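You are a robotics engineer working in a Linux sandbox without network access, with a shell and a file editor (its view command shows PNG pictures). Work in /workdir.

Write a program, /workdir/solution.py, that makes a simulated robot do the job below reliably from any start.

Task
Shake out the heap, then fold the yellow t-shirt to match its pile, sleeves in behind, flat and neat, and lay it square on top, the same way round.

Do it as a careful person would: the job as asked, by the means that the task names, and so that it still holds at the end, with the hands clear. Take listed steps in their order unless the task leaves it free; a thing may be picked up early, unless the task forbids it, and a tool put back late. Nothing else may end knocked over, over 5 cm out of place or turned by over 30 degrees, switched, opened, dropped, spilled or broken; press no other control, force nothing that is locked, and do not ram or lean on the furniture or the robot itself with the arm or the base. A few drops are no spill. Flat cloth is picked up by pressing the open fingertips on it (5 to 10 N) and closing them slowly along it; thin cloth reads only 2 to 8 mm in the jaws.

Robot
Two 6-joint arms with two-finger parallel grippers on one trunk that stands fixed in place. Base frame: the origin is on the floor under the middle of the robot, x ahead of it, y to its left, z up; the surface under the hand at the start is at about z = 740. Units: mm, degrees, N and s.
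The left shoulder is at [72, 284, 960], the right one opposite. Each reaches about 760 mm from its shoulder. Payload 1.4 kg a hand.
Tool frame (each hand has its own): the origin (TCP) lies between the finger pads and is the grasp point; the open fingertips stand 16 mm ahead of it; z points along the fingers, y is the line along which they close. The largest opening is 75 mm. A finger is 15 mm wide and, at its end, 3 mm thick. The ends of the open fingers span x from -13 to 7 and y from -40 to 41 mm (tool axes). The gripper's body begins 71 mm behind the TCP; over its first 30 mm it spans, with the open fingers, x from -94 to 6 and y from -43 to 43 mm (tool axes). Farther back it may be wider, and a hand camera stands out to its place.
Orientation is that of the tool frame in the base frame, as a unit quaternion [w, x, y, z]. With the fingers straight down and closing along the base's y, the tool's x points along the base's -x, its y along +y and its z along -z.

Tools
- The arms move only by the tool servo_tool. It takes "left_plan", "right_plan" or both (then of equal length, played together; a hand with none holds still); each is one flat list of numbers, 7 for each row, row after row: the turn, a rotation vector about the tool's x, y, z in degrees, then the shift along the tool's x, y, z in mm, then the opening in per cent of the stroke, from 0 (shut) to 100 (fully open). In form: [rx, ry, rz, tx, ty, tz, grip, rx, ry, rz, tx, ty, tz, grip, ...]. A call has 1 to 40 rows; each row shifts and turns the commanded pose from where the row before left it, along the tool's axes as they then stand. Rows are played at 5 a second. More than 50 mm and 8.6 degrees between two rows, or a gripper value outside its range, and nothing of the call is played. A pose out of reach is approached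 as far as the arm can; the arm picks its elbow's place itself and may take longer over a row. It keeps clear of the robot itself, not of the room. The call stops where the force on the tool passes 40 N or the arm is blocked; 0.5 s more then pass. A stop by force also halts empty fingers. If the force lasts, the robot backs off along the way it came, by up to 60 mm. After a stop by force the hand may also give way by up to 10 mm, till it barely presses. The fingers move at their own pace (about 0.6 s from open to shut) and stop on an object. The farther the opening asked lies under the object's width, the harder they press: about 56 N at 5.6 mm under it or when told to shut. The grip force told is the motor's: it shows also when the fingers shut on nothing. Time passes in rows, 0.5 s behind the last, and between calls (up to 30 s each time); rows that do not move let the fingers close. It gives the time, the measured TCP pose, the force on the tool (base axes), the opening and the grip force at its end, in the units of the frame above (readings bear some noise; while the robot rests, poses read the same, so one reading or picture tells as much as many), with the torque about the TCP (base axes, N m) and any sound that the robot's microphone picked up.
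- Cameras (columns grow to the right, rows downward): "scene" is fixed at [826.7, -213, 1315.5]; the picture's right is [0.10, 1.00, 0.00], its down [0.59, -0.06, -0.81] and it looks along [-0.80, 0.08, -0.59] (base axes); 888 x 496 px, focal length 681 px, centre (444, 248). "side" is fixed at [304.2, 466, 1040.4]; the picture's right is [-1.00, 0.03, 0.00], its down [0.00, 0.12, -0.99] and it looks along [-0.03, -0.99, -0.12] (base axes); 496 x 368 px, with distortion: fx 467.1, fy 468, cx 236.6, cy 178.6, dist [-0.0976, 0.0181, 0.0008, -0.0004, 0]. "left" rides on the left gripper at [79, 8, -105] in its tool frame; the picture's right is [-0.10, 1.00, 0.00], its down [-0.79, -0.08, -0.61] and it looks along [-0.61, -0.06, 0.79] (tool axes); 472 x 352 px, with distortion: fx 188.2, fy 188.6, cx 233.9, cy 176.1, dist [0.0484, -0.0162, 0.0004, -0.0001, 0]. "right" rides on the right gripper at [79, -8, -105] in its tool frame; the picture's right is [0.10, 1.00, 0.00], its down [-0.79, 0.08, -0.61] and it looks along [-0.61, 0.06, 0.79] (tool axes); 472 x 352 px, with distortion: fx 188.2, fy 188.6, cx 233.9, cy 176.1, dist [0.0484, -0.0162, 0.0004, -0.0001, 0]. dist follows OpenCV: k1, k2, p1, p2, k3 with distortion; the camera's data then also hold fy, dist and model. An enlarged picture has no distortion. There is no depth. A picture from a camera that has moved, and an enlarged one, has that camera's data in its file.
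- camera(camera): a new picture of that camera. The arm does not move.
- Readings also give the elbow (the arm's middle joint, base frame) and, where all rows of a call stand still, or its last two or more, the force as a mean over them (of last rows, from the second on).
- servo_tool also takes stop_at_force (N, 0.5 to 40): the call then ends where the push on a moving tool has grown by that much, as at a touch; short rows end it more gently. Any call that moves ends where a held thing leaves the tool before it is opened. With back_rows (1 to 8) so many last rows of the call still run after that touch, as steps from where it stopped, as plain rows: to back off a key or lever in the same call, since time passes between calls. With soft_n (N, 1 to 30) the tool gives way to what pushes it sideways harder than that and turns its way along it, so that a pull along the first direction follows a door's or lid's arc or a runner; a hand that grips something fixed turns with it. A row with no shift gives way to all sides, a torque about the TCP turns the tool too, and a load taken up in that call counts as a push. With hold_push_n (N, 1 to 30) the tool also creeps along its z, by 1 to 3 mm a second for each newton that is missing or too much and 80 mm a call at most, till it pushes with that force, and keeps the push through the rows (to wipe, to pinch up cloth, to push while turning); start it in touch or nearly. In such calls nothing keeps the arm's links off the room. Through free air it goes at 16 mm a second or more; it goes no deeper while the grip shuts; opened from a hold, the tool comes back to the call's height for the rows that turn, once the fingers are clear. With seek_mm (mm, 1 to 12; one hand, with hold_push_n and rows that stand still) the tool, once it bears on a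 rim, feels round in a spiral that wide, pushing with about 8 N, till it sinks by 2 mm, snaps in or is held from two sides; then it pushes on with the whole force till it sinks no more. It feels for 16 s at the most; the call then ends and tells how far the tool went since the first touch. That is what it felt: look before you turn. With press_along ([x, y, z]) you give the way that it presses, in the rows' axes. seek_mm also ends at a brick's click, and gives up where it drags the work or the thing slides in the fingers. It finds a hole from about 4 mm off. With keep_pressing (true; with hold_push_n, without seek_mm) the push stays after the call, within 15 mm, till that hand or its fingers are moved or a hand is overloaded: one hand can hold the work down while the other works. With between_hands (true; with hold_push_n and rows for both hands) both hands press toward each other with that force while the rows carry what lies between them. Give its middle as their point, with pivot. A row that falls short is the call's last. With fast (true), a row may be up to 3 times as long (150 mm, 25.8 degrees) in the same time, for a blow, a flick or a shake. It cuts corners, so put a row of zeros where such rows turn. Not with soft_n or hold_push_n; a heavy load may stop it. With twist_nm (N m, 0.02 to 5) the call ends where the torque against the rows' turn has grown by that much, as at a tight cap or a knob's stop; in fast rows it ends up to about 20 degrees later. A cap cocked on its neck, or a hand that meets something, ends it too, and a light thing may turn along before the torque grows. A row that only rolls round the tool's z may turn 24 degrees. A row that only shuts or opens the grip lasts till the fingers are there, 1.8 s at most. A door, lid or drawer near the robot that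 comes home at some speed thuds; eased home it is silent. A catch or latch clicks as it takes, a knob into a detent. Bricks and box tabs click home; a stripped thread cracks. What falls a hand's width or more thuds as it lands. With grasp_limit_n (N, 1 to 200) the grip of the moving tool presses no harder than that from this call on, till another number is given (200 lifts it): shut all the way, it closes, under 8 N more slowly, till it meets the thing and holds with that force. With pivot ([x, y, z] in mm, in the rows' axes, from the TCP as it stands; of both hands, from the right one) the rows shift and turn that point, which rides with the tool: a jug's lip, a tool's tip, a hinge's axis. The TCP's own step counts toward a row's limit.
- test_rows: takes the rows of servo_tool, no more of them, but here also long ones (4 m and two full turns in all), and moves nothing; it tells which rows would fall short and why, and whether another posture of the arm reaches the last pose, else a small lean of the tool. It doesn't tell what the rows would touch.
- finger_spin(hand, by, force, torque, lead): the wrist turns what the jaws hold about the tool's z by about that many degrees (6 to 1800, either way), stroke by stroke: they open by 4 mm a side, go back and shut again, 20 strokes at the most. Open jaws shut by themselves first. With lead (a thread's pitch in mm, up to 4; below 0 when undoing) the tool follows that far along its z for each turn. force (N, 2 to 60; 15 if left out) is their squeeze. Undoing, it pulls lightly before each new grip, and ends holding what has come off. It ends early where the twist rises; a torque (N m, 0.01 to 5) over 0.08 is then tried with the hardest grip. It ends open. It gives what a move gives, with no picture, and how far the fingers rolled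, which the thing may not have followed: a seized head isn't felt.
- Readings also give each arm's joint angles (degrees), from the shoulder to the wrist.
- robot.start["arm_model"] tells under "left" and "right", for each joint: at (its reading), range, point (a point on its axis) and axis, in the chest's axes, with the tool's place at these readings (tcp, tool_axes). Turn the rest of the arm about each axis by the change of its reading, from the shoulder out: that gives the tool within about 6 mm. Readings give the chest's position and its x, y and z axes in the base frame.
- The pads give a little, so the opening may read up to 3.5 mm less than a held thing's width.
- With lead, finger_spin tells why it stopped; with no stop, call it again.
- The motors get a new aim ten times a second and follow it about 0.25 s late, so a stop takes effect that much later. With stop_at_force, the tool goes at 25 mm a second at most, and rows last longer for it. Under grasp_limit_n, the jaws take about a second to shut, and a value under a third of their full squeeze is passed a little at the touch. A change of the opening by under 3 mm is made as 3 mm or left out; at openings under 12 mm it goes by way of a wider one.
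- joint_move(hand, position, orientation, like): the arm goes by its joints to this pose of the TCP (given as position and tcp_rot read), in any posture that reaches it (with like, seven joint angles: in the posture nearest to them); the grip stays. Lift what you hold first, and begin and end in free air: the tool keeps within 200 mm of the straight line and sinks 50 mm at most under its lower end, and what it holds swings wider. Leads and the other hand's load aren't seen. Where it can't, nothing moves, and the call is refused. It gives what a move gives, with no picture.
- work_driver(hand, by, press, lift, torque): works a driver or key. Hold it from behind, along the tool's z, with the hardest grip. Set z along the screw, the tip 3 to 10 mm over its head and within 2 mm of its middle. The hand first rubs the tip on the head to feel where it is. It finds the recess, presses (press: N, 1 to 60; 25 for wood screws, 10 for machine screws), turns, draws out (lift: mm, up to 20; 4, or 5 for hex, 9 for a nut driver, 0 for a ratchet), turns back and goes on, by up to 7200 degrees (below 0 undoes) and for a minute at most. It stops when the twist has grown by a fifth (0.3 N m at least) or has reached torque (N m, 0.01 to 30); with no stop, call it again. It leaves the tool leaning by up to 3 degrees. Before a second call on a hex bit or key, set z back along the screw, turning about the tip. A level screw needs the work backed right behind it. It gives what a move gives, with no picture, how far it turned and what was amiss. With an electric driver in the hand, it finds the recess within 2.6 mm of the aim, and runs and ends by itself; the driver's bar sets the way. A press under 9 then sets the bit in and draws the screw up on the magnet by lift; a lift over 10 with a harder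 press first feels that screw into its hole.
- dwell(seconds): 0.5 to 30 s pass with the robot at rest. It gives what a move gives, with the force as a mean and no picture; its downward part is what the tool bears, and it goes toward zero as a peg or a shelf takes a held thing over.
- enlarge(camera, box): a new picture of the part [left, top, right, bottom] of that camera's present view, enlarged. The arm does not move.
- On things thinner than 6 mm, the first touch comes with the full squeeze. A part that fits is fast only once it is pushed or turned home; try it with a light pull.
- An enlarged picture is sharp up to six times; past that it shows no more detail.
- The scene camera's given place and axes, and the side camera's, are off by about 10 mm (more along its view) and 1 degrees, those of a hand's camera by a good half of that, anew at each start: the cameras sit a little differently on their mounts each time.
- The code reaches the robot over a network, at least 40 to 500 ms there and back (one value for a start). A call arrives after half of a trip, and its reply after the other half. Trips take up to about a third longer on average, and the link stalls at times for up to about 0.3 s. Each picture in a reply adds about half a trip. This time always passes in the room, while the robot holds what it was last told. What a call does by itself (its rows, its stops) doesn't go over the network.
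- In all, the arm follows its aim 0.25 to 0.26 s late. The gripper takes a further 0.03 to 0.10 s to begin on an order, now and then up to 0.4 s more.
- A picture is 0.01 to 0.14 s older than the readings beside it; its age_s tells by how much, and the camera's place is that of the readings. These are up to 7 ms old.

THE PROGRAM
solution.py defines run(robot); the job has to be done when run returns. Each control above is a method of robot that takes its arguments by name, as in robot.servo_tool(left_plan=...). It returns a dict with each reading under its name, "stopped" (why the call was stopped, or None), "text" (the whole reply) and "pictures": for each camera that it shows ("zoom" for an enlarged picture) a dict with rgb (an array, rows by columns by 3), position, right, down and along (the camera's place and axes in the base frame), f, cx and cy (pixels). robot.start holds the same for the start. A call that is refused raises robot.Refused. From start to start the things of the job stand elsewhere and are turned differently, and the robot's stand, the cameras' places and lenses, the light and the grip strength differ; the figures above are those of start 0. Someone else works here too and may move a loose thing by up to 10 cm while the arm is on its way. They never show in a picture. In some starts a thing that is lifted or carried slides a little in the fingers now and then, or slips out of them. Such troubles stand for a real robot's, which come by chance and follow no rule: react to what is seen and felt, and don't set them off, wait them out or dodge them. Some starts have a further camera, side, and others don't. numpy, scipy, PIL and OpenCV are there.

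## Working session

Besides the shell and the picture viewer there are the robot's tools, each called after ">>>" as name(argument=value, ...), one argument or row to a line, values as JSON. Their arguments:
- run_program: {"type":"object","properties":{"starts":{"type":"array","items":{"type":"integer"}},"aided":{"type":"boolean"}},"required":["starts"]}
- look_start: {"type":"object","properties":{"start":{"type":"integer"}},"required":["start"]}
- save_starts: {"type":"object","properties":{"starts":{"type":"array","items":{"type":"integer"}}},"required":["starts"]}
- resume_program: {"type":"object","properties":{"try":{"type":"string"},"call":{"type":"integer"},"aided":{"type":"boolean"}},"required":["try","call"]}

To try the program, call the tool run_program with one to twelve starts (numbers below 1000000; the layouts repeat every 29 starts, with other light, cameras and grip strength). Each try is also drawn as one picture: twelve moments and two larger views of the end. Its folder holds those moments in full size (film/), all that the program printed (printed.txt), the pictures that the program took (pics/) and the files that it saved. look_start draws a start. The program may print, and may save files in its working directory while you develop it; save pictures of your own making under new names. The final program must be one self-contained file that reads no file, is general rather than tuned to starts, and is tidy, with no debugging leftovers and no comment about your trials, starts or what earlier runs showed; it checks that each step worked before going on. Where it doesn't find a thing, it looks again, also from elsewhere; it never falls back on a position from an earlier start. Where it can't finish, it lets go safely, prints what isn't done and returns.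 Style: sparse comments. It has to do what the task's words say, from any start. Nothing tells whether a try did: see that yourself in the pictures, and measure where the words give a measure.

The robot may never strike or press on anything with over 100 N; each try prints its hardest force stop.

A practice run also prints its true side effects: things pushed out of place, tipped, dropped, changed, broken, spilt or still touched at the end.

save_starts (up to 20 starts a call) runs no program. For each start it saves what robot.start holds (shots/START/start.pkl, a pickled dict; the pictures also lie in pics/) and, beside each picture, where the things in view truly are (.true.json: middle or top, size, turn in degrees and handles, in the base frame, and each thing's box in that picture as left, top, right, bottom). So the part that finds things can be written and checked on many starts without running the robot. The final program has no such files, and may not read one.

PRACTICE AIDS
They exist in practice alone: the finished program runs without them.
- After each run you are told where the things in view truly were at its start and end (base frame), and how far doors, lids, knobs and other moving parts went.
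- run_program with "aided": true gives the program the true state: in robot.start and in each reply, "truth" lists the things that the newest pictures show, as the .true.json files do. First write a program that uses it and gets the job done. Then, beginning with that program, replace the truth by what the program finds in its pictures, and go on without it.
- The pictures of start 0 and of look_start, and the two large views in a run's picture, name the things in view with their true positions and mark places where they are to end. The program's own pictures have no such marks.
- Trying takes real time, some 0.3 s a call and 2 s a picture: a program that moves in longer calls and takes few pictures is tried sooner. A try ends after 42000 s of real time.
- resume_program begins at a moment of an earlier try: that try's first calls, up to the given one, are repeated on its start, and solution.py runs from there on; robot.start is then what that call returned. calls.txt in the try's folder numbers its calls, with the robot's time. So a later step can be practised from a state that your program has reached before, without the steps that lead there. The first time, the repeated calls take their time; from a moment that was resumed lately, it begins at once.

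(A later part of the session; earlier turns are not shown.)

```bash
cd /workdir/dev; cat p_geo.py p_see.py
```

```text
import copy
import itertools
import re
from collections import namedtuple
from contextlib import suppress

import cv2
import numpy as np
from scipy import ndimage
from scipy.optimize import least_squares, minimize
from scipy.spatial.transform import Rotation

TABLE = 740.0
X, Y, UP = np.eye(3)
BASE = {"left": np.array([60.0, 300.0, 960.0]), "right": np.array([60.0, -300.0, 960.0])}
UPPER, FORE, ELBOW_KINK = 264.0, 252.2, 13.76
LINKS = np.array([[0, 0, UPPER], [-60.0, 0, 245.0], [0, 0, 74.0]])
# A hand's position is the point between its fingertips; all offsets are in tool axes.
TCP_TO_TIP = np.array([-3.0, 0.0, 16.0])
WRIST_TO_TIP = np.array([41.0, 0.0, 182.4])
FINGERTIPS = np.array([[7.3, -40.0, 0.0], [7.3, 40.0, 0.0]])


class Failed(Exception):
    pass


class Stopped(Failed):
    pass


class OutOfReach(Failed):
    pass


# ---------------------------------------------------------------- geometry

def unit(v):
    v = np.asarray(v, float)
    return v / (np.linalg.norm(v) + 1e-12)


def rot(axis, deg):
    if np.ndim(deg):
        return turned(np.outer(deg, unit(axis)))
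    return cv2.Rodrigues(unit(axis) * np.radians(deg))[0]


def rotvec(R):
    return np.degrees(Rotation.from_matrix(R).as_rotvec())


def turned(deg):
    return Rotation.from_rotvec(np.radians(deg)).as_matrix()


def heading(v):
    return np.degrees(np.arctan2(v[1], v[0]))


def toward(deg):
    return np.array([np.cos(np.radians(deg)), np.sin(np.radians(deg))])


def wrap(deg, period=360.0):
    return (deg + period / 2) % period - period / 2


def left_of(v):
    return np.array([-v[1], v[0]])


def at(xy, height=0.0):
    return np.array([xy[0], xy[1], TABLE + height])


def radial(hand, p):
    return heading(np.asarray(p[:2]) - BASE[hand][:2])


def axes_of(hand, p, stance):
    """Tool axes for a stance: (lean outward from straight down, lean sideways, roll)."""
    lean, side, roll = stance
    return rot(UP, radial(hand, p)) @ rot(Y, 180 - lean) @ rot(X, -side) @ rot(UP, roll)


def stance_of(hand, p, R):
    M = rot(UP, -radial(hand, p)) @ R
    lean = np.degrees(np.arctan2(M[0, 2], -M[2, 2]))
    return np.array([lean, np.degrees(np.arcsin(np.clip(M[1, 2], -1, 1))), np.degrees(np.arctan2(M[1, 0], M[1, 1]))])


def forward(hand, q):
    R = rot(UP, q[0])
    p = BASE[hand] + R @ [20.0, 0, 0]
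    for angle, link in zip(q[1:4], LINKS):
        R = R @ rot(Y, angle)
        p = p + R @ link
    R = R @ rot(X, -q[4]) @ rot(UP, q[5])
    return p + R @ WRIST_TO_TIP, R


def inverse(hand, p, R):
    """Joint angles for a pose (or many), and by how many mm the arm could still stretch."""
    wx, wy, wz = (p - R @ WRIST_TO_TIP - BASE[hand]).T
    base = np.arctan2(wy, wx)
    x, y, up = np.moveaxis(R, (-2, -1), (0, 1))
    out, across = x * np.cos(base) + y * np.sin(base), y * np.cos(base) - x * np.sin(base)
    pitch = np.arctan2(out[2], up[2]) % (2 * np.pi)
    r = np.hypot(wx, wy) - 20 - 74 * np.sin(pitch)
    h = wz - 74 * np.cos(pitch)
    d = np.hypot(r, h)
    bend = np.arccos(np.clip((d * d - UPPER ** 2 - FORE ** 2) / (2 * UPPER * FORE), -1, 1))
    shoulder = np.arctan2(r, h) - np.arctan2(FORE * np.sin(bend), UPPER + FORE * np.cos(bend))
    elbow = bend + np.radians(ELBOW_KINK)
    unrolled = out * np.cos(pitch) - up * np.sin(pitch)
    wrist = pitch - shoulder - elbow, np.arcsin(np.clip(across[2], -1, 1)), np.arctan2(-unrolled[1], unrolled[0])
    return np.degrees([base, shoulder, elbow, *wrist]), UPPER + FORE - d


def slack(hand, p, R):
    """Margin to the nearest limit of reach or of a joint; negative when out of reach."""
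    q, spare = inverse(hand, p, R)
    return np.min([0.7 * spare, 118 - q[1], q[1] + 55, 155 - q[2], 88 - abs(q[3]), 88 - abs(q[4]), 116 - abs(q[5])], axis=0)


# ---------------------------------------------------------------- cameras

def orthonormal(M):
    u, _, vt = np.linalg.svd(M)
    return u @ vt


def nominal_mount(hand):
    s = 1.0 if hand == "left" else -1.0
    axes = np.array([[-0.0995 * s, 0.995, 0.0], [-0.787, -0.079 * s, -0.612], [-0.609, -0.061 * s, 0.791]])
    return np.array([82.0, 7.5 * s, -121.0]), orthonormal(axes.T)


class View:
    def __init__(self, picture, hand):
        self.hand = hand
        self.rgb = np.ascontiguousarray(picture["rgb"])
        self.K = np.array([[picture["f"], 0, picture["cx"]], [0, picture.get("fy", picture["f"]), picture["cy"]], [0, 0, 1.0]])
        self.dist = np.zeros(5) if picture.get("dist") is None else np.asarray(picture["dist"], float)
        self.p = np.asarray(picture["position"], float)
        self.R = orthonormal(np.column_stack([picture["right"], picture["down"], picture["along"]]))
        place, axes = nominal_mount(hand)
        tool = self.R @ axes.T
        self.q = inverse(hand, self.p - tool @ place, tool)[0]

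    def project(self, points):
        c = (np.asarray(points, float) - self.p) @ self.R
        z = np.maximum(c[..., 2], 1e-6)
        x, y = c[..., 0] / z, c[..., 1] / z
        r2 = x * x + y * y
        k1, k2, p1, p2 = self.dist[:4]
        s = 1 + k1 * r2 + k2 * r2 * r2
        u = self.K[0, 0] * (x * s + 2 * p1 * x * y + p2 * (r2 + 2 * x * x)) + self.K[0, 2]
        v = self.K[1, 1] * (y * s + p1 * (r2 + 2 * y * y) + 2 * p2 * x * y) + self.K[1, 2]
        return np.where((r2 < 2.6)[..., None], np.stack([u, v], -1), -1000.0)

    def bearings(self, pixels):
        xy = cv2.undistortPoints(np.asarray(pixels, float).reshape(-1, 1, 2), self.K, self.dist).reshape(-1, 2)
        b = np.column_stack([xy, np.ones(len(xy))])
        return b / np.linalg.norm(b, axis=1, keepdims=True)

    def on_plane(self, pixels, height=0.0):
        rays = self.bearings(pixels) @ self.R.T
        return self.p[:2] + rays[:, :2] * ((TABLE + height - self.p[2]) / np.minimum(rays[:, 2:], -1e-3))


class Calibration:
    """Joint offsets, sag under gravity and the camera's seat, found from the hand's own pictures."""

    SPREAD = np.r_[1.5, 0.03, 0.8, 1.8, 1.5, 3.5, [7.0] * 3, [0.4] * 3, 0.02, [0.15] * 3]
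    MEAN = np.r_[np.zeros(14), 0.6, -0.55]

    def __init__(self, hand):
        self.hand = hand
        self.x = self.MEAN.copy()
        self.clear = self.colour = None

    def error(self, q):
        s, e, w, yaw = np.radians(q[1:5])
        hand = np.sin(s + e + w) * np.cos(yaw)
        fore = np.sin(s + e - 0.24) + 0.4 * hand
        load = np.array([np.sin(s) + 0.7 * fore, fore, hand, -np.cos(s + e + w) * np.sin(yaw)])
        return self.x[:6] + np.r_[0.0, self.x[12:] * load, 0.0]

    def true_pose(self, p, R):
        q = inverse(self.hand, p, R)[0]
        return forward(self.hand, q + self.error(q))

    def read_pose(self, p, R):
        q = inverse(self.hand, p, R)[0]
        return forward(self.hand, q - self.error(q))

    def mount(self):
        place, axes = nominal_mount(self.hand)
        return place + self.x[6:9], turned(self.x[9:12]) @ axes

    def correct(self, view):
        p, R = forward(self.hand, view.q + self.error(view.q))
        place, axes = self.mount()
        view.p, view.R, view.clear, view.colour = p + R @ place, R @ axes, self.clear, self.colour
        return view


def calibrate(cals, views):
    """Fits both arms at once so that their pictures agree; the right arm's base defines the frame."""
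    tips = {}
    for hand, cal in cals.items():
        own = [v for v in views if v.hand == hand]
        gripper = gripper_mask(own)
        cal.clear = ndimage.binary_erosion(~gripper, iterations=4)
        cal.colour = table_colour(own, cal.clear)
        tips[hand] = own[0].bearings(fingertips(gripper))
    i, j, a, b = matches(views, cals)

    def residuals(x):
        rest = [x[len(x) // 2] * 50]
        for (hand, cal), part in zip(cals.items(), np.split(x, 2)):
            cal.x = part
            place, axes = cal.mount()
            rest += [*np.cross(FINGERTIPS - place, tips[hand] @ axes.T).ravel() * 3, *(part - cal.MEAN) / cal.SPREAD * 3]
        for v in views:
            cals[v.hand].correct(v)
        P, R = np.array([v.p for v in views]), np.array([v.R for v in views])
        ra, rb = np.einsum("nij,nj->ni", R[i], a), np.einsum("nij,nj->ni", R[j], b)
        na, nb = np.cross(P[i] - P[j], ra), np.cross(P[i] - P[j], rb)
        return 190 * np.sum(na * rb, 1) / np.sqrt(np.sum(na * na + nb * nb, 1) + 1), rest

    x = np.tile(Calibration.MEAN, 2)
    for scale in (4.0, 1.5, 0.7):
        def robust(x):
            off, rest = residuals(x)
            return np.r_[np.sign(off) * scale * np.sqrt(np.log1p((off / scale) ** 2)), rest]
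        x = least_squares(robust, x, x_scale=np.tile(Calibration.SPREAD, 2), max_nfev=8).x
    return np.percentile(np.abs(residuals(x)[0]), 40)


def gripper_mask(views):
    """The hand's own parts: what is dark in all the views and joins the lower edge, but not the upper third."""
    light = np.percentile([cv2.GaussianBlur(v.rgb, (3, 3), 0).max(2) for v in views], 85, axis=0)
    h, w = light.shape
    own, room = np.percentile(light[-h // 4:, w // 3:-w // 3], 35), np.percentile(light[:h // 3], 30)
    for share in (0.48, 0.4, 0.32, 0.24, 0.16):
        labels, _ = ndimage.label(light < own + share * (room - own))
        mask = ndimage.binary_fill_holes(labels == np.bincount(labels[-h // 5:, w // 3:-w // 3].ravel())[1:].argmax() + 1)
        if not mask[:h // 3].any():
            apart = np.abs(np.diff(fingertips(mask), axis=0))[0]
            if 0.42 < apart[0] / views[0].K[0, 0] < 0.75 and 0.03 < apart[1] / apart[0] < 0.15:
                return mask
    raise Failed("a hand camera does not show its fingers")


def fingertips(gripper):
    top = np.where(gripper.any(0), gripper.argmax(0), len(gripper))
    middle = int(np.mean(np.nonzero(top < top.min() + 60)))
    tips = []
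    for side in (np.arange(middle), np.arange(middle, len(top))):
        row = top[side].min()
        tips.append([side[top[side] <= row + 2].mean(), row - 1.0])
    return np.array(tips)


def matches(views, cals):
    sift = cv2.SIFT_create(1200, contrastThreshold=0.008)
    found = []
    for v in views:
        points, d = sift.detectAndCompute(cv2.cvtColor(v.rgb, cv2.COLOR_RGB2GRAY), cals[v.hand].clear.astype(np.uint8))
        found.append((v.bearings(np.array([k.pt for k in points]) - 0.25), np.sqrt(d / d.sum(1, keepdims=True))))
    pairs = []
    for i, (bi, di) in enumerate(found):
        for j, (bj, dj) in enumerate(found[:i]):
            m = np.array([(a.queryIdx, a.trainIdx) for a, b in cv2.BFMatcher().knnMatch(di, dj, k=2) if a.distance < 0.78 * b.distance])
            if len(m) < 12:
                continue
            a, b = bi[m[:, 0]], bj[m[:, 1]]
            _, good = cv2.findEssentialMat(a[:, :2] / a[:, 2:], b[:, :2] / b[:, 2:], np.eye(3), cv2.RANSAC, 0.999, 1 / 190)
            if good is not None and good.sum() >= 10:
                keep = np.nonzero(good.ravel())[0]
                keep = keep[::1 + len(keep) // 50]
                pairs += [(i, j, a[k], b[k]) for k in keep]
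    if len(pairs) < 100:
        raise Failed("too few landmarks to calibrate the hand camera")
    return [np.array(column) for column in zip(*pairs)]


# ---------------------------------------------------------------- seeing

CELL = 2.0
ORIGIN = np.array([-40.0, -880.0])
GRID = ORIGIN + CELL * np.stack(np.meshgrid(np.arange(540), np.arange(560), indexing="ij"), -1)


def chroma(rgb):
    logs = np.log(cv2.GaussianBlur(rgb.astype(np.float32), (0, 0), 0.8) + 4)
    return logs[..., :2] - logs[..., 1:]


def table_colour(views, clear):
    tints = np.vstack([chroma(v.rgb)[clear][::7] for v in views])
    colour = np.median(tints[tints[:, 0] < np.percentile(tints[:, 0], 20)], axis=0)
    for _ in range(4):
        colour = tints[np.linalg.norm(tints - colour, axis=1) < 0.06].mean(0)
    return colour


def classes(view):
    """Per pixel, from 0 to 1: yellow cloth, bare table, red print, blue print."""
    a, b = np.moveaxis(chroma(view.rgb) - view.colour, -1, 0)
    soft = lambda x: np.clip(0.5 + x / 0.08, 0, 1)
    yellow = soft(np.minimum.reduce([a - 0.19, b - 0.05, 0.32 + 0.6 * b - a]))
    table = soft(np.minimum(0.15 - a, b + 0.12))
    return np.dstack([yellow, table, soft(a - 0.62 - 0.7 * np.maximum(b, 0)), soft(np.minimum(-0.27 - b, 0.45 - a))]).astype(np.float32)


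def disc(mm):
    size = 2 * int(mm / CELL) + 1
    return cv2.getStructuringElement(cv2.MORPH_ELLIPSE, (size, size))


def grown(mask, mm):
    return (cv2.dilate if mm > 0 else cv2.erode)(mask.astype(np.uint8), disc(abs(mm))) > 0


def pieces(mask, least=1500.0):
    labels, count = ndimage.label(mask)
    areas = np.bincount(labels.ravel())[1:] * CELL ** 2
    return [labels == k + 1 for k in np.argsort(-areas) if areas[k] >= least]


def sample(field, points):
    cells = np.moveaxis((np.asarray(points, float) - ORIGIN) / CELL, -1, 0)
    return ndimage.map_coordinates(field.astype(np.float32), cells.reshape(2, -1), order=1, mode="nearest").reshape(cells.shape[1:])


def outline(mask):
    contours, _ = cv2.findContours(mask.astype(np.uint8), cv2.RETR_EXTERNAL, cv2.CHAIN_APPROX_NONE)
    return ORIGIN + CELL * max(contours, key=len)[:, 0, ::-1]


def inside(polygon):
    cells = ((np.asarray(polygon) - ORIGIN) / CELL)[:, ::-1]
    return cv2.fillPoly(np.zeros(GRID.shape[:2], np.uint8), [np.round(cells * 8).astype(np.int32)], 1, shift=3) > 0


class TopView:
    """The views drawn onto a level plane. Cloth is what no good view sees as bare table."""

    def __init__(self, views, height=3.0):
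        plane = np.dstack([GRID, np.full(GRID.shape[:2], TABLE + height)]).astype(np.float32)
        layers, steep = [], []
        for v in views:
            u, w = np.moveaxis(v.project(plane).astype(np.float32), -1, 0)
            layers.append(cv2.remap(np.dstack([classes(v), v.rgb]), u, w, cv2.INTER_LINEAR))
            ray = plane - v.p
            span = np.linalg.norm(ray, axis=-1)
            steep.append(cv2.remap(v.clear.astype(np.uint8), u, w, cv2.INTER_NEAREST) * (ray[..., 2] / span) ** 2 * 400 / span)
        layers, steep = np.array(layers), np.array(steep, np.float32)
        weight = (steep / (steep.max(0) + 1e-6)) ** 8
        blend = np.einsum("vij,vijc->ijc", weight, layers) / (weight.sum(0)[..., None] + 1e-6)
        self.quality = steep.max(0)
        self.rgb = blend[..., 4:]
        good = steep > 0.3 * self.quality
        self.table = np.max(layers[..., 1] * good, axis=0) > 0.5
        self.surely_table = np.sum((layers[..., 1] > 0.5) * good, axis=0) > 0.8 * good.sum(0)
        self.yellow, self.red, self.blue = (blend[..., k] > 0.5 for k in (0, 2, 3))
        body = grown(grown((self.yellow | self.blue | self.red) & ~self.table, -3), 3)
        self.cloth = ndimage.binary_fill_holes(grown(grown(body, 6), -6)) & ~self.table


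def misplacement(view, mask, xy, height=3.0):
    """How far the mapped cloth near xy lies from where a close view shows it, and how well the two then agree."""
    reach, search = 28, 11
    i, j = np.round((xy - ORIGIN) / CELL).astype(int)
    patch = ORIGIN + CELL * (np.stack(np.mgrid[-reach:reach + 1, -reach:reach + 1], -1) + [i, j])
    u, w = np.moveaxis(view.project(np.dstack([patch, np.full(patch.shape[:2], TABLE + height)])).astype(np.float32), -1, 0)
    kinds = classes(view)
    lit = view.rgb.max(2) > 0.25 * np.percentile(view.rgb, 90)
    seen = cv2.remap((kinds[..., 0] - kinds[..., 1]) * lit, u, w, cv2.INTER_LINEAR)
    size = reach + search
    mapped = np.pad(mask, size)[i:i + 2 * size + 1, j:j + 2 * size + 1].astype(np.float32) * 2 - 1
    score = cv2.matchTemplate(mapped, seen, cv2.TM_CCORR) / (np.abs(seen).sum() + 50)
    shifts = -CELL * np.stack(np.mgrid[-search:search + 1, -search:search + 1], -1)
    best = np.unravel_index(np.argmax(score - (shifts ** 2).sum(-1) * 1e-4), score.shape)
    return shifts[best], score[best]


def extreme(points, direction, depth=23.0):
    """The middle of the cloth that lies farthest along a direction."""
    reach = points @ unit(direction)
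    tip = points[reach.argmax()]
    return points[(reach > reach.max() - depth) & (np.linalg.norm(points - tip, axis=1) < 100)].mean(0)


def distances(mask):
    """Signed distance to the mask's edge, positive outside."""
    inner, outer = (cv2.distanceTransform(m.astype(np.uint8), cv2.DIST_L2, 5) for m in (mask, ~mask))
    return CELL * np.where(mask, 0.5 - inner, outer - 0.5)


# Half the outline of a flat t-shirt: across from its middle, and down from beside the neck.
HALF = np.array([(0, 15), (30, 12), (48, 0), (125, 38), (230, 100), (174, 168), (141, 152), (140, 390), (0, 390)], float)
EDGES = ("neck", "neck", "shoulder", "sleeve", "sleeve", "sleeve", "side", "hem")
HEM = HALF[7]
TRACE = [(name, sign, p * [sign, 1]) for sign in (1, -1) for name, a, b in zip(EDGES, HALF, HALF[1:])
         for p in np.linspace(a, b, int(np.linalg.norm(b - a) / 12) + 1, endpoint=False)]
PART, SIDE, POINTS = (np.array(column) for column in zip(*TRACE))


class Shape:
    """A flat t-shirt's place on the table."""

    def __init__(self, neck, down):
        self.neck, self.down, self.across = np.asarray(neck, float), unit(down), left_of(unit(down))

    def place(self, points):
        return self.neck + np.asarray(points, float) @ [self.across, self.down]

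    def local(self, points):
        return (points - self.neck) @ np.transpose([self.across, self.down])

    def misfit(self, points):
        return np.minimum(np.abs(self.off[points]), 20).sum() / max(1, points.sum())

    def area(self):
        return inside(self.place(np.vstack([HALF, HALF[::-1] * [-1, 1]])))


def fit_shirt(mask, axis):
    """The flat t-shirt, lying roughly along that heading, whose outline follows the mask best."""
    field, middle = distances(mask), np.array([0.0, 190.0])
    weight = np.where(PART == "sleeve", 0.5, 1.0)
    centres = GRID[mask].mean(0) + np.mgrid[-72:73:12, -72:73:12].reshape(2, -1).T

    def cost(centres, angle, limit):
        shape = Shape((0, 0), toward(angle))
        off = np.abs(sample(field, centres[:, None] + shape.place(POINTS - middle)))
        return np.minimum(off, limit) @ weight / weight.sum()

    angles = axis + np.r_[-36:37:6, 144:217:6]
    coarse = np.array([cost(centres, angle, 30) for angle in angles])
    starts = np.argsort(coarse.min(1))[:6]
    best = min((minimize(lambda x: cost(x[None, :2], x[2], 20)[0], x, method="Nelder-Mead",
                         options=dict(initial_simplex=x + np.vstack([np.zeros(3), np.diag([6, 6, 3])]), xatol=0.3, fatol=0.02))
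                for x in (np.r_[centres[coarse[k].argmin()], angles[k]] for k in starts)), key=lambda r: r.fun)
    shape = Shape(best.x[:2] - toward(best.x[2]) * middle[1], toward(best.x[2]))
    shape.off = sample(field, shape.place(POINTS))
    return shape


def refit(shape, mask, side):
    """The shape followed by the neck, the hem and the side that still lies open."""
    field, points = distances(mask), POINTS[(POINTS[:, 0] * side > -45)]
    moved = lambda x: Shape(shape.neck + x[:2], toward(heading(shape.down) + x[2]))
    best = minimize(lambda x: np.minimum(np.abs(sample(field, moved(x).place(points))), 20).mean(), np.zeros(3), method="Nelder-Mead",
                    options=dict(initial_simplex=np.vstack([np.zeros(3), np.diag([8, 8, 3])]), xatol=0.3, fatol=0.02))
    return moved(best.x)


def front_edge(surface):
    """The table's edge that faces the robot, as a unit normal into the table and its distance."""
    rim = outline(surface)
    best = 0
    for angle in np.arange(-80, 80, 0.5):
        into = toward(angle)
        facing = rim[(sample(surface, rim + 25 * into) > 0.5) & (sample(surface, rim - 25 * into) < 0.5)]
        counts = np.convolve(np.histogram(facing @ into, np.arange(150, 600, 2))[0], np.ones(4), "same")
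        if counts.max() > best:
            best, points = counts.max(), facing[np.abs(facing @ into - 150 - 2 * counts.argmax()) < 6]
    normal = np.linalg.svd(points - points.mean(0), full_matrices=False)[2][1]
    normal *= np.sign(normal @ points[0])
    return np.r_[normal, np.mean(points @ normal)]


class Box:
    """A folded shirt's outline: its middle, the way its collar points, its width and its length."""

    def __init__(self, mask, collar):
        rim = outline(mask)
        angle = cv2.minAreaRect(rim.astype(np.float32))[2]
        self.collar = toward(heading(collar) + wrap(angle - heading(collar), 90))
        self.across = left_of(self.collar)
        low, high = np.percentile(rim @ np.transpose([self.across, self.collar]), [6, 94], axis=0)
        self.middle = (low + high) / 2 @ [self.across, self.collar]
        self.size = high - low
        self.fill = mask.sum() * CELL ** 2 / np.prod(self.size)

    def place(self, across, along):
        return self.middle + across * self.across + along * self.collar

    def moved(self, middle, turn):
        box = copy.copy(self)
        box.middle, box.collar = middle, toward(heading(self.collar) + turn)
        box.across = left_of(box.collar)
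        return box

    def turn_to(self, other):
        return wrap(heading(other.collar) - heading(self.collar))

    def between(self, other, k):
        return self.moved(self.middle + k * (other.middle - self.middle), k * self.turn_to(other))


def nearest(masks, xy):
    if not masks:
        raise Failed("no yellow cloth is to be seen")
    return min(masks, key=lambda m: np.linalg.norm(GRID[m].mean(0) - xy))


def measure(views, near, height, collar=None):
    """The outline of a flat stack of cloth: what covers both the table and the plane of its top."""
    low, top = TopView(views, 0.2 * height), TopView(views, 0.8 * height)
    mask = nearest(pieces(grown(grown(low.cloth & top.cloth, -8), 8), 12000), near)
    red, blue = (GRID[layer & mask] for layer in (top.red, top.blue))
    if collar is None:
        if min(len(red), len(blue)) < 30:
            raise Failed("the print on the pile is not to be seen")
        collar = left_of(np.linalg.svd(blue - blue.mean(0), full_matrices=False)[2][0])
        collar *= np.sign(collar @ (red.mean(0) - blue.mean(0)))
    box = Box(mask, collar)
    box.mask, box.print_up = mask, len(red) >= 30
    return box


def print_height(views, near):
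    """The height of a stack, from where two views see its print."""
    heights, spots = np.arange(10, 100, 2.0), []
    for view in views:
        pixels = np.argwhere((classes(view)[..., 2] > 0.5) & view.clear)[:, ::-1]
        pixels = pixels[np.linalg.norm(view.on_plane(pixels, 40) - near, axis=1) < 80] if len(pixels) else pixels
        if len(pixels) < 10:
            raise Failed("the print on the pile is not to be seen")
        spots.append([view.on_plane(pixels, height).mean(0) for height in heights])
    return heights[np.linalg.norm(np.subtract(*spots), axis=1).argmin()] - 2
```

```bash
cd /workdir/dev; cat dv.py mk.py e60.py all.sh; cat mo.py st.py sc.py ld.py; diff <(python3 - <<'E'
print(open('/workdir/solution.py').read()[-600:])
E
) /dev/null | head -30
```

```text
# ================================================================ dev only
import pickle, time, base64, zlib, os
np.set_printoptions(precision=0, suppress=True, linewidth=200)
LATER = 0
LOG = open("log.txt", "w", buffering=1)
T0 = time.time()


def say(*a):
    print(*a, file=LOG)


def tab(u, v, z):
    return np.array([(u + v) / 2 ** .5, (u - v) / 2 ** .5, z])


def uv(p):
    p = np.array(p, float)
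    return np.r_[(p[0] + p[1]) / 2 ** .5, (p[0] - p[1]) / 2 ** .5, p[2:]]


STAND = {s: (0, 0) for s in range(29)}
for ss, d in [((6, 16, 26, 27), (0, 50)), ((1, 8, 28), (50, 0)), ((2, 10), (-50, 50)), ((5,), (-50, 100)), ((19, 21), (-100, 50))]:
    for s in ss:
        STAND[s] = d


class Proxy:
    def __init__(self, robot, count=0):
        self.r, self.n, self.start, self.Refused = robot, count, robot.start, robot.Refused
        self.t = robot.start["time"]
        self.truth = {}
        self.piles = None
        self.both = []
        self.take(robot.start)

    def take(self, r):
        piles = [t for t in r.get("truth", []) if "folded" in t["name"]]
        if piles:
            self.piles = max(piles, key=lambda t: t["centre"][2])
            self.both = piles
        for t in r.get("truth", []):
            self.truth[t["name"]] = t

    @property
    def shirt(self):
        return self.truth.get("yellow t-shirt")

    def __getattr__(self, name):
        f = getattr(self.r, name)

        def call(**kw):
            t0 = time.time()
            r = f(**kw)
            self.n += 1
            self.take(r)
            if "time" in r:
                self.t = r["time"]
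            for l in r.get("text", "").split("\n"):
                if "out of reach" in l or "leant" in l:
                    say("   !! call", self.n, l[:170])
            if r.get("stopped"):
                say("   !! call", self.n, name, "stopped:", r["stopped"])
            return r
        return call


def show(g, tag, *hands):
    for h in hands or ["right"]:
        say("%-8s #%d t=%.1f %s" % (tag, g.robot.n, g.robot.t, h[0]), "uv", uv(g.position(h)), "err", uv(g.reading(h)[0] - g.command[h][0]),
            "F", uv(g.force(h)), "open", g.opening(h), "st", g.target(h)[1])


def show_truth(g, tag):
    t = g.robot.shirt
    if t:
        say("==", tag, "#%d" % g.robot.n, "t=%.0f" % g.robot.t, "top", t.get("top_z"), "open", t.get("lies_open"))


def dump(g, tag, views, **more):
    pickle.dump(dict(views=[v.__dict__ for v in views], truth=g.robot.truth, pile=g.robot.piles, cal={h: c.__dict__ for h, c in g.cal.items()}, **more),
                open("v%03d_%s.pkl" % (g.robot.n, tag), "wb"))


def packed(v):
    return ("@" + type(v).__name__, v.__dict__) if isinstance(v, (Box, Shape)) else v


def unpacked(v):
    if isinstance(v, tuple) and v and isinstance(v[0], str) and v[0].startswith("@"):
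        o = object.__new__(globals()[v[0][1:]])
        o.__dict__.update(v[1])
        return o
    return v


def checkpoint(g, **more):
    state = {k: packed(v) for k, v in g.__dict__.items() if k not in ("robot", "last", "cal")}
    data = dict(n=g.robot.n, start=g.robot.number, rig=state, cal={h: c.__dict__ for h, c in g.cal.items()}, truth=g.robot.truth, piles=g.robot.piles,
                last={k: v for k, v in g.last.items() if k not in ("pictures", "arm_model")}, more={k: packed(v) for k, v in more.items()})
    if not FAKE:
        open("c%03d.pkl" % g.robot.n, "wb").write(zlib.compress(pickle.dumps(data)))


def begin(robot):
    if RESUME is None:
        p = Proxy(robot)
        p.number = which(robot)
        return Job(p), {}
    c = pickle.loads(zlib.decompress(base64.b64decode(RESUME)))
    p = Proxy(robot, c["n"])
    p.number = c["start"]
    p.truth = {**c["truth"], **p.truth}
    p.piles = p.piles or c["piles"]
    p.start = c["last"]
    g = Job(p)
    g.__dict__.update({k: unpacked(v) for k, v in c["rig"].items()})
    for h in g.cal:
        g.cal[h].__dict__.update(c["cal"][h])
    return g, {k: unpacked(v) for k, v in c["more"].items()}


def which(robot):
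    table = {0: [270.4, -22.9, 985.1, 264.1, -293.0, 982.9], 1: [272.0, -12.9, 985.1, 293.8, -356.4, 983.1], 2: [269.3, -33.0, 985.1, 318.3, -431.6, 983.5], 3: [302.5, 302.1, 981.9, 263.9, -291.6, 982.4], 4: [271.3, -16.7, 985.3, 262.5, -293.9, 982.7], 5: [305.7, 297.9, 982.8, 280.9, -393.2, 983.1], 6: [269.6, -38.9, 985.6, 261.9, -296.2, 983.0], 7: [272.3, -7.2, 985.1, 242.2, -308.6, 1024.0], 8: [271.4, 11.7, 984.9, 280.1, -277.0, 1032.7], 9: [271.4, 1.0, 985.1, 264.3, -290.9, 982.4], 10: [270.7, -20.7, 985.3, 301.9, -360.0, 983.1], 11: [302.8, 299.7, 982.5, 289.8, -335.6, 983.4], 12: [270.1, -32.7, 985.9, 332.1, -344.9, 984.2], 13: [305.6, 301.1, 982.8, 261.7, -361.6, 982.5], 14: [271.6, -1.0, 984.9, 238.6, -362.8, 982.5], 15: [269.9, -14.0, 984.9, 268.6, -288.4, 1009.7], 16: [271.8, -19.9, 985.8, 253.1, -300.3, 1007.7], 17: [271.5, -20.0, 985.6, 266.0, -383.9, 982.8], 18: [272.0, -2.7, 985.1, 249.2, -304.0, 982.5], 19: [274.4, -46.9, 985.1, 323.9, -392.4, 983.3], 20: [271.8, -31.2, 985.5, 328.2, -380.2, 983.2], 21: [305.8, 297.9, 983.9, 331.4, -370.6, 983.3], 22: [271.6, -0.5, 984.9, 245.4, -373.8, 982.6], 23: [269.1, -39.0, 985.7, 280.1, -357.4, 982.8], 24: [272.4, -19.5, 985.5, 270.3, -323.3, 982.4], 25: [305.5, 300.0, 982.4, 279.1, -435.8, 982.9], 26: [270.7, -21.7, 986.0, 247.5, -304.4, 982.6], 27: [270.0, -33.1, 985.9, 244.1, -372.9, 1005.3], 28: [273.0, -19.0, 985.2, 301.4, -407.8, 983.2]}
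    key = np.array(robot.start["left_position"] + robot.start["right_position"])
    return min(table, key=lambda s: np.linalg.norm(key - table[s]))


FAKE = os.getcwd().startswith("/tmp/fake")


def T(u, v):
    return tab(u, v, 0)[:2]


def H(du, dv):
    return heading(T(du, dv))


def note(g, tag, *what):
    if tag == "views":
        if not FAKE:
            dump(g, what[0], what[1])
        t = g.robot.shirt or {}
        say("==", what[0], "#%d t=%.0f real %.0f" % (g.robot.n, g.robot.t, time.time() - T0), "top", t.get("top_z"), "open", t.get("lies_open"),
            *[(*uv(t["centre"][:2]).round().astype(int).tolist(), round((-45 - t["yaw"]) % 360)) for t in g.robot.both if what[0] == "find"])
    elif tag == "checkpoint":
        checkpoint(g)
    elif tag == "box":
        b = what[0]
        say("    box", uv(b.middle), "theta %.0f" % ((45 - heading(b.collar)) % 360), b.size, "fill %.2f" % b.fill)
    elif what and all(isinstance(w, str) and w in BASE for w in what):
        show(g, tag, *what)
    else:
        say("   ", tag, *[np.round(w, 2) if isinstance(w, (float, np.floating)) else np.array(w) if isinstance(w, list) else w for w in what])


Hands.note = note
import sys,base64
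# mk.py experiment.py [checkpoint.pkl]
parts=[open('/workdir/dev/'+f).read() for f in ('p_geo.py','p_rig.py','p_see.py','p_hands.py','p_job.py','dv.py')]
res='RESUME = None\n' if len(sys.argv)<3 or sys.argv[2]=='-' else 'RESUME = "%s"\n'%base64.b64encode(open(sys.argv[2],'rb').read()).decode()
extra=''.join(a+'\n' for a in sys.argv[3:])
open('/workdir/solution.py','w').write(''.join(parts)+'\n'+res+extra+open('/workdir/dev/'+sys.argv[1]).read())
compile(open('/workdir/solution.py').read(),'s','exec')


def run(robot):
    g, _ = begin(robot)
    try:
        g.learn_bench()
        g.make_room()
        g.stack(g.fold())
    except Failed as failure:
        say("GAVE UP", failure)
        g.release()
    say("END", g.robot.t, "home", uv(g.home.middle), "pile", uv(g.pile.middle), g.home.turn_to(g.pile))
#!/bin/bash
cd /workdir/dev; for s in ${@:-$(seq 0 28)}; do echo $s; done | xargs -P2 -I{} sh -c 'python3 fake.py {} 2>&1 | tail -2 | cut -c1-230'
from ld import *
# mo.py 'glob,glob' cols scale [u0 u1 v0 v1]
fs=[f for p in sys.argv[1].split(',') for f in sorted(glob.glob('/workdir/runs/'+p+'*.pkl'))]
kw=dict(zip(('u0','u1','v0','v1'),map(int,sys.argv[4:])))
sheet([drawn(f,s=float(sys.argv[3]),**kw) for f in fs],int(sys.argv[2]),'a')
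from ld import *
# st.py TRY/vNNN height : raw views and a top view at that height with the true pile
ims=[]
for f in sys.argv[2:]:
    d=load(glob.glob('/workdir/runs/'+f+'*.pkl')[0]); V=d['views']
    c=uv(d['pile']['centre']).round()
    row=[cv2.resize(v.rgb[20:260,76:396],(533,400),interpolation=cv2.INTER_CUBIC) for v in (V[0],V[-1])]
    im,pt=tmosaic(V,int(c[0]-170),int(c[0]+170),int(c[1]-150),int(c[1]+150),.75,740+float(sys.argv[1]))
    k=toward(d['pile']['yaw']+90); P=np.array(d['pile']['centre'][:2])
    cv2.polylines(im,[np.array([pt(P+k*a*99.5+left_of(k)*b*90) for a,b in((1,1),(1,-1),(-1,-1),(-1,1))])],True,(0,0,255))
    t=d['truth'].get('yellow t-shirt')
    if t:
        cv2.polylines(im,[np.array([pt(p) for p in t['corners']])],True,(255,0,0))
        for p in t['own_corners'][:2]: cv2.circle(im,pt(p),3,(255,0,0),-1)
    ims.append(np.hstack(row+[im[:400]]))
cv2.imwrite('/workdir/v/a.jpg',np.vstack(ims)[...,::-1])
import cv2,glob,numpy as np,sys
n=int(sys.argv[2])
fs=sorted(glob.glob('/workdir/runs/%s/pics/*scene.png'%sys.argv[1]))[-n:]
gs=sorted(glob.glob('/workdir/runs/%s/pics/*side.png'%sys.argv[1]))[-n:]
im=np.vstack([np.hstack([cv2.imread(f)[128:496,200:696] for f in fs]),np.hstack([cv2.imread(g) for g in gs])])
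cv2.imwrite('/workdir/v/b.jpg',cv2.resize(im,None,fx=.8,fy=.8,interpolation=cv2.INTER_AREA))
import pickle,glob,os,sys
import numpy as np, cv2
from vis import sheet
src=''.join(open('/workdir/dev/'+f).read() for f in ('p_geo.py','p_rig.py','p_see.py','p_hands.py','p_job.py') if os.path.exists('/workdir/dev/'+f))
exec(compile(src,'lib','exec'))
np.set_printoptions(precision=1,suppress=True,linewidth=200)
def tab(u,v,z=740): return np.array([(u+v)/2**.5,(u-v)/2**.5,z])
def uv(p):
    p=np.array(p,float); return np.r_[(p[0]+p[1])/2**.5,(p[0]-p[1])/2**.5,p[2:]]
def load(f):
    d=pickle.load(open(f,'rb'))
    cal={}
    for h,c in d['cal'].items():
        cal[h]=Calibration(h); cal[h].__dict__.update(c)
        if 'gripper' in c: cal[h].clear=ndimage.binary_erosion(~c['gripper'],iterations=4)
    V=[]
    old=cal['right'].x[12]>.2 and 'gripper' in d['cal']['right']
    if old:
        X=pickle.load(open('/workdir/dev/newcal.pkl','rb'))[int(f.split('start')[1].split('/')[0])]
        for h in cal: cal[h].x=X[h]
    for x in d['views']:
        v=View.__new__(View); v.__dict__.update(x); V.append(v)
        if old: cal[v.hand].correct(v)
        if not hasattr(v,'clear'):
            v.clear=cal[v.hand].clear
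    for v in V:
        if getattr(v,'colour',None) is None: v.colour=table_colour([w for w in V if w.hand==v.hand],v.clear) if not any(getattr(w,'colour',None) is not None and w.hand==v.hand for w in V) else [w.colour for w in V if getattr(w,'colour',None) is not None and w.hand==v.hand][0]
    d['views']=V; d['cal']=cal
    return d
def tmosaic(views,u0=-250,u1=620,v0=280,v1=980,s=1.5,z=743):
    # table frame picture: u to the left, v upward (as the robot sees it)
    Vv,U=np.meshgrid(np.arange(v1,v0,-s),np.arange(u1,u0,-s),indexing='ij')
    P=np.stack([(U+Vv)/2**.5,(U-Vv)/2**.5,U*0+z],-1)
    out=np.zeros(U.shape+(3,),np.float32); W=np.zeros(U.shape,np.float32)
    for v in views:
        px=v.project(P).astype(np.float32)
        im=cv2.remap(v.rgb,px[...,0],px[...,1],cv2.INTER_LINEAR).astype(np.float32)
        ok=cv2.remap(v.clear.astype(np.uint8),px[...,0],px[...,1],cv2.INTER_NEAREST)>0
        d=P-v.p; r=np.linalg.norm(d,axis=-1)
        w=ok*((-d[...,2]/r)**2*400/r*(v.K[0,0]/188)**.3)**20
        out+=im*w[...,None]; W+=w
    im=(out/np.maximum(W,1e-30)[...,None]).astype(np.uint8)
    def pt(p):
        q=uv(p); return int((u1-q[0])/s),int((v1-q[1])/s)
    for u in range(int(np.ceil(u0/100))*100,u1,100):
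        c=int((u1-u)/s); im[::6,c:c+1]=(255,255,255); cv2.putText(im,str(u),(c,im.shape[0]-3),0,.4,(255,0,0))
    for v in range(int(np.ceil(v0/100))*100,v1,100):
        r=int((v1-v)/s); im[r:r+1,::6]=(255,255,255); cv2.putText(im,str(v),(0,r),0,.4,(255,0,0))
    return im,pt
def drawn(f,truth=True,**kw):
    d=load(f); im,pt=tmosaic(d['views'],**kw)
    t=d['truth'].get('yellow t-shirt')
    if truth and t and 'own_corners' in t:
        for k,c in enumerate(t['own_corners']+[t['neck']]): cv2.circle(im,pt(c),3,[(255,0,0),(255,0,0),(0,0,255),(0,0,255),(255,0,255)][k],-1)
    cv2.putText(im,f.split('runs/')[-1][:-4],(3,14),0,.5,(255,0,0),1)
    return im

def uvview(img,u0=-250,u1=620,v0=280,v1=980,s=1.5):
    Vv,U=np.meshgrid(np.arange(v1,v0,-s),np.arange(u1,u0,-s),indexing='ij')
    P=(np.stack([(U+Vv)/2**.5,(U-Vv)/2**.5],-1)-ORIGIN)/CELL
    im=cv2.remap(np.clip(img,0,255).astype(np.uint8),P[...,1].astype(np.float32),P[...,0].astype(np.float32),cv2.INTER_LINEAR)
    def pt(p):
        q=uv(p); return int((u1-q[0])/s),int((v1-q[1])/s)
    return im,pt
def edge(m): return m&~ndimage.binary_erosion(m)
def T(u,v): return tab(u,v)[:2]
1,23d0
< ll)
<     elif what and all(isinstance(w, str) and w in BASE for w in what):
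<         show(g, tag, *what)
<     else:
<         say("   ", tag, *[np.round(w, 2) if isinstance(w, (float, np.floating)) else np.array(w) if isinstance(w, list) else w for w in what])
< 
< 
< Hands.note = note
< 
< RESUME = None
< 
< 
< def run(robot):
<     g, _ = begin(robot)
<     try:
<         g.learn_bench()
<         g.make_room()
<         g.stack(g.fold())
<     except Failed as failure:
<         say("GAVE UP", failure)
<         g.release()
<     say("END", g.robot.t, "home", uv(g.home.middle), "pile", uv(g.pile.middle), g.home.turn_to(g.pile))
< 
```

>>> run_program(
  starts=[0,3,2,6,5,21],
  aided=true,
)

```text
start 0: the program ran to its end; ended at 445 s after 329 calls; force stops 0; side effects: tee pile was pushed out of place; tee pile was pushed out of place; picture: runs/053_start0/film.png
truly, at the start (base frame, mm): yellow t-shirt middle [401.0, -243.0, 773.0], its own corners (two of the hem, then the upper outer ends) [[326.0, -189.0, 750.0], [365.0, -263.0, 741.0], [410.0, -346.0, 745.0], [432.0, -153.0, 741.0]], the middle of its top edge [488.0, -274.0, 745.0], 21% lying open; steel pot middle [198.0, -467.0, 768.0], turned 135.0 degrees; brass sieve middle [136.0, -508.0, 764.0], turned 135.0 degrees; splash ring middle [98.0, -567.0, 747.0], turned 135.0 degrees; washer lid middle [19.0, -589.0, 750.0], turned 135.0 degrees; wooden caddy middle [251.0, -675.0, 756.0], turned -135.0 degrees
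truly, at the end (base frame, mm): yellow t-shirt middle [854.0, -164.0, 787.0], its own corners (two of the hem, then the upper outer ends) [[950.0, -212.0, 755.0], [760.0, -252.0, 743.0], [829.0, -167.0, 787.0], [868.0, -178.0, 785.0]], the middle of its top edge [873.0, -242.0, 761.0], 31% lying open; door middle [475.0, 546.0, 999.0], turned to 0.0 degrees (shut 0.0, open 100.0); door lever middle [679.0, 342.0, 1021.0], turned to -0.0 degrees (shut 0.0, open 40.0); folded yellow t-shirt middle [842.0, -125.0, 770.0], turned -159.0 degrees; folded yellow t-shirt middle [850.0, -145.0, 750.0], turned -120.0 degrees
truly, parts that move: door turns from 0 (shut) to 100 (open) degrees: 0 at the start, 0 to 0 on the way, 0 at the end; door lever turns from 0 (shut) to 40 (open) degrees: -0 at the start, -0 to -0 on the way, -0 at the end

start 3: the program ran to its end; ended at 335 s after 254 calls; force stops 0; side effects: tee pile was pushed out of place; picture: runs/053_start3/film.png
truly, at the start (base frame, mm): yellow t-shirt middle [398.0, -245.0, 773.0], its own corners (two of the hem, then the upper outer ends) [[473.0, -299.0, 750.0], [434.0, -225.0, 741.0], [389.0, -142.0, 745.0], [367.0, -335.0, 741.0]], the middle of its top edge [311.0, -214.0, 745.0], 21% lying open; steel pot middle [198.0, -467.0, 768.0], turned 135.0 degrees; door middle [475.0, 546.0, 999.0], turned to 0.0 degrees (shut 0.0, open 100.0); brass sieve middle [136.0, -508.0, 764.0], turned 135.0 degrees; door lever middle [679.0, 342.0, 1021.0], turned to -0.0 degrees (shut 0.0, open 40.0); splash ring middle [98.0, -567.0, 747.0], turned 135.0 degrees; washer lid middle [19.0, -589.0, 750.0], turned 135.0 degrees; wooden caddy middle [251.0, -675.0, 756.0], turned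 -135.0 degrees
truly, at the end (base frame, mm): yellow t-shirt middle [291.0, -323.0, 754.0], its own corners (two of the hem, then the upper outer ends) [[402.0, -450.0, 742.0], [157.0, -402.0, 752.0], [304.0, -345.0, 761.0], [270.0, -317.0, 760.0]], the middle of its top edge [245.0, -288.0, 773.0], 38% lying open; steel pot middle [198.0, -467.0, 768.0], turned 135.0 degrees; brass sieve middle [136.0, -508.0, 764.0], turned 135.0 degrees; splash ring middle [98.0, -567.0, 747.0], turned 135.0 degrees; door middle [475.0, 546.0, 999.0], turned to 0.0 degrees (shut 0.0, open 100.0); wooden caddy middle [249.0, -676.0, 756.0], turned -135.0 degrees; door lever middle [679.0, 342.0, 1021.0], turned to -0.0 degrees (shut 0.0, open 40.0); folded yellow t-shirt middle [492.0, -170.0, 770.0], turned 150.0 degrees; washer lid middle [19.0, -589.0, 750.0], turned 135.0 degrees; folded yellow t-shirt middle [508.0, -155.0, 750.0], turned 169.0 degrees
truly, parts that move: door turns from 0 (shut) to 100 (open) degrees: 0 at the start, 0 to 0 on the way, 0 at the end; door lever turns from 0 (shut) to 40 (open) degrees: -0 at the start, -0 to -0 on the way, -0 at the end

start 2: the program ran to its end; ended at 331 s after 248 calls; force stops 0; side effects: tee pile was pushed out of place; picture: runs/053_start2/film.png
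truly, at the start (base frame, mm): yellow t-shirt middle [398.0, -315.0, 773.0], its own corners (two of the hem, then the upper outer ends) [[473.0, -370.0, 750.0], [434.0, -296.0, 741.0], [389.0, -213.0, 745.0], [367.0, -406.0, 741.0]], the middle of its top edge [311.0, -285.0, 745.0], 21% lying open; steel pot middle [198.0, -537.0, 768.0], turned 135.0 degrees; brass sieve middle [136.0, -578.0, 764.0], turned 135.0 degrees; splash ring middle [98.0, -638.0, 747.0], turned 135.0 degrees; wooden caddy middle [251.0, -746.0, 756.0], turned -135.0 degrees; washer lid middle [19.0, -660.0, 750.0], turned 135.0 degrees
truly, at the end (base frame, mm): yellow t-shirt middle [477.0, -396.0, 746.0], its own corners (two of the hem, then the upper outer ends) [[697.0, -420.0, 749.0], [534.0, -198.0, 748.0], [248.0, -294.0, 742.0], [527.0, -561.0, 741.0]], the middle of its top edge [463.0, -359.0, 742.0], 67% lying open; steel pot middle [198.0, -537.0, 768.0], turned 135.0 degrees; door middle [475.0, 475.0, 999.0], turned to 0.0 degrees (shut 0.0, open 100.0); brass sieve middle [136.0, -578.0, 764.0], turned 135.0 degrees; splash ring middle [98.0, -638.0, 747.0], turned 135.0 degrees; wooden caddy middle [251.0, -746.0, 756.0], turned -135.0 degrees
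truly, parts that move: door turns from 0 (shut) to 100 (open) degrees: 0 at the start, 0 to 0 on the way, 0 at the end; door lever turns from 0 (shut) to 40 (open) degrees: -0 at the start, -0 to -0 on the way, -0 at the end

start 6: the program ran to its end; ended at 285 s after 181 calls; force stops 0; side effects: none; picture: runs/053_start6/film.png
truly, at the start (base frame, mm): yellow t-shirt middle [436.0, -279.0, 773.0], its own corners (two of the hem, then the upper outer ends) [[361.0, -224.0, 750.0], [400.0, -298.0, 741.0], [445.0, -381.0, 745.0], [468.0, -188.0, 741.0]], the middle of its top edge [524.0, -309.0, 745.0], 21% lying open; steel pot middle [233.0, -502.0, 768.0], turned 135.0 degrees; brass sieve middle [171.0, -543.0, 764.0], turned 135.0 degrees; splash ring middle [133.0, -602.0, 747.0], turned 135.0 degrees
truly, at the end (base frame, mm): yellow t-shirt middle [539.0, -271.0, 745.0], its own corners (two of the hem, then the upper outer ends) [[592.0, -40.0, 742.0], [767.0, -244.0, 755.0], [536.0, -371.0, 755.0], [343.0, -204.0, 726.0]], the middle of its top edge [431.0, -408.0, 742.0], 80% lying open; steel pot middle [233.0, -502.0, 768.0], turned 135.0 degrees; brass sieve middle [171.0, -543.0, 764.0], turned 135.0 degrees; door middle [511.0, 511.0, 999.0], turned to 0.0 degrees (shut 0.0, open 100.0); splash ring middle [133.0, -602.0, 747.0], turned 135.0 degrees; door lever middle [715.0, 306.0, 1021.0], turned to -0.0 degrees (shut 0.0, open 40.0); wooden caddy middle [286.0, -711.0, 756.0], turned -135.0 degrees; washer lid middle [54.0, -624.0, 750.0], turned 135.0 degrees
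truly, parts that move: door turns from 0 (shut) to 100 (open) degrees: 0 at the start, 0 to 0 on the way, 0 at the end; door lever turns from 0 (shut) to 40 (open) degrees: -0 at the start, -0 to -0 on the way, -0 at the end

start 5: the program ran to its end; ended at 332 s after 248 calls; force stops 0; side effects: tee pile was pushed out of place; picture: runs/053_start5/film.png
truly, at the start (base frame, mm): yellow t-shirt middle [434.0, -351.0, 773.0], its own corners (two of the hem, then the upper outer ends) [[509.0, -405.0, 750.0], [469.0, -331.0, 741.0], [424.0, -248.0, 745.0], [402.0, -441.0, 741.0]], the middle of its top edge [346.0, -320.0, 745.0], 21% lying open; door middle [511.0, 440.0, 999.0], turned to 0.0 degrees (shut 0.0, open 100.0); steel pot middle [233.0, -573.0, 768.0], turned 135.0 degrees; brass sieve middle [171.0, -614.0, 764.0], turned 135.0 degrees; splash ring middle [133.0, -673.0, 747.0], turned 135.0 degrees; door lever middle [715.0, 236.0, 1021.0], turned to -0.0 degrees (shut 0.0, open 40.0); washer lid middle [54.0, -695.0, 750.0], turned 135.0 degrees
truly, at the end (base frame, mm): yellow t-shirt middle [480.0, -423.0, 747.0], its own corners (two of the hem, then the upper outer ends) [[705.0, -413.0, 748.0], [504.0, -222.0, 750.0], [238.0, -370.0, 740.0], [561.0, -572.0, 741.0]], the middle of its top edge [461.0, -383.0, 742.0], 65% lying open; door middle [511.0, 440.0, 999.0], turned to 0.0 degrees (shut 0.0, open 100.0); steel pot middle [233.0, -573.0, 768.0], turned 135.0 degrees; brass sieve middle [171.0, -614.0, 764.0], turned 135.0 degrees; door lever middle [715.0, 236.0, 1021.0], turned to -0.0 degrees (shut 0.0, open 40.0); splash ring middle [133.0, -673.0, 747.0], turned 135.0 degrees; washer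 lid middle [54.0, -695.0, 750.0], turned 135.0 degrees
truly, parts that move: door turns from 0 (shut) to 100 (open) degrees: 0 at the start, 0 to 0 on the way, 0 at the end; door lever turns from 0 (shut) to 40 (open) degrees: -0 at the start, -0 to -0 on the way, -0 at the end

start 21: the program ran to its end; ended at 220 s after 174 calls; force stops 0; side effects: tee pile was pushed out of place; picture: runs/053_start21/film.png
truly, at the start (base frame, mm): yellow t-shirt middle [365.0, -349.0, 773.0], its own corners (two of the hem, then the upper outer ends) [[290.0, -295.0, 750.0], [330.0, -369.0, 741.0], [375.0, -452.0, 745.0], [397.0, -259.0, 741.0]], the middle of its top edge [453.0, -380.0, 745.0], 21% lying open; door middle [440.0, 440.0, 999.0], turned to 0.0 degrees (shut 0.0, open 100.0); steel pot middle [163.0, -573.0, 768.0], turned 135.0 degrees; door lever middle [644.0, 236.0, 1021.0], turned to -0.0 degrees (shut 0.0, open 40.0); brass sieve middle [100.0, -614.0, 764.0], turned 135.0 degrees
truly, at the end (base frame, mm): yellow t-shirt middle [544.0, -308.0, 747.0], its own corners (two of the hem, then the upper outer ends) [[609.0, -79.0, 752.0], [760.0, -301.0, 753.0], [523.0, -403.0, 769.0], [363.0, -239.0, 741.0]], the middle of its top edge [448.0, -447.0, 742.0], 76% lying open; door middle [440.0, 440.0, 999.0], turned to 0.0 degrees (shut 0.0, open 100.0); door lever middle [644.0, 236.0, 1021.0], turned to -0.0 degrees (shut 0.0, open 40.0); steel pot middle [163.0, -573.0, 768.0], turned 135.0 degrees; brass sieve middle [100.0, -614.0, 764.0], turned 135.0 degrees; splash ring middle [62.0, -673.0, 747.0], turned 135.0 degrees
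truly, parts that move: door turns from 0 (shut) to 100 (open) degrees: 0 at the start, 0 to 0 on the way, 0 at the end; door lever turns from 0 (shut) to 40 (open) degrees: -0 at the start, -0 to -0 on the way, -0 at the end
```

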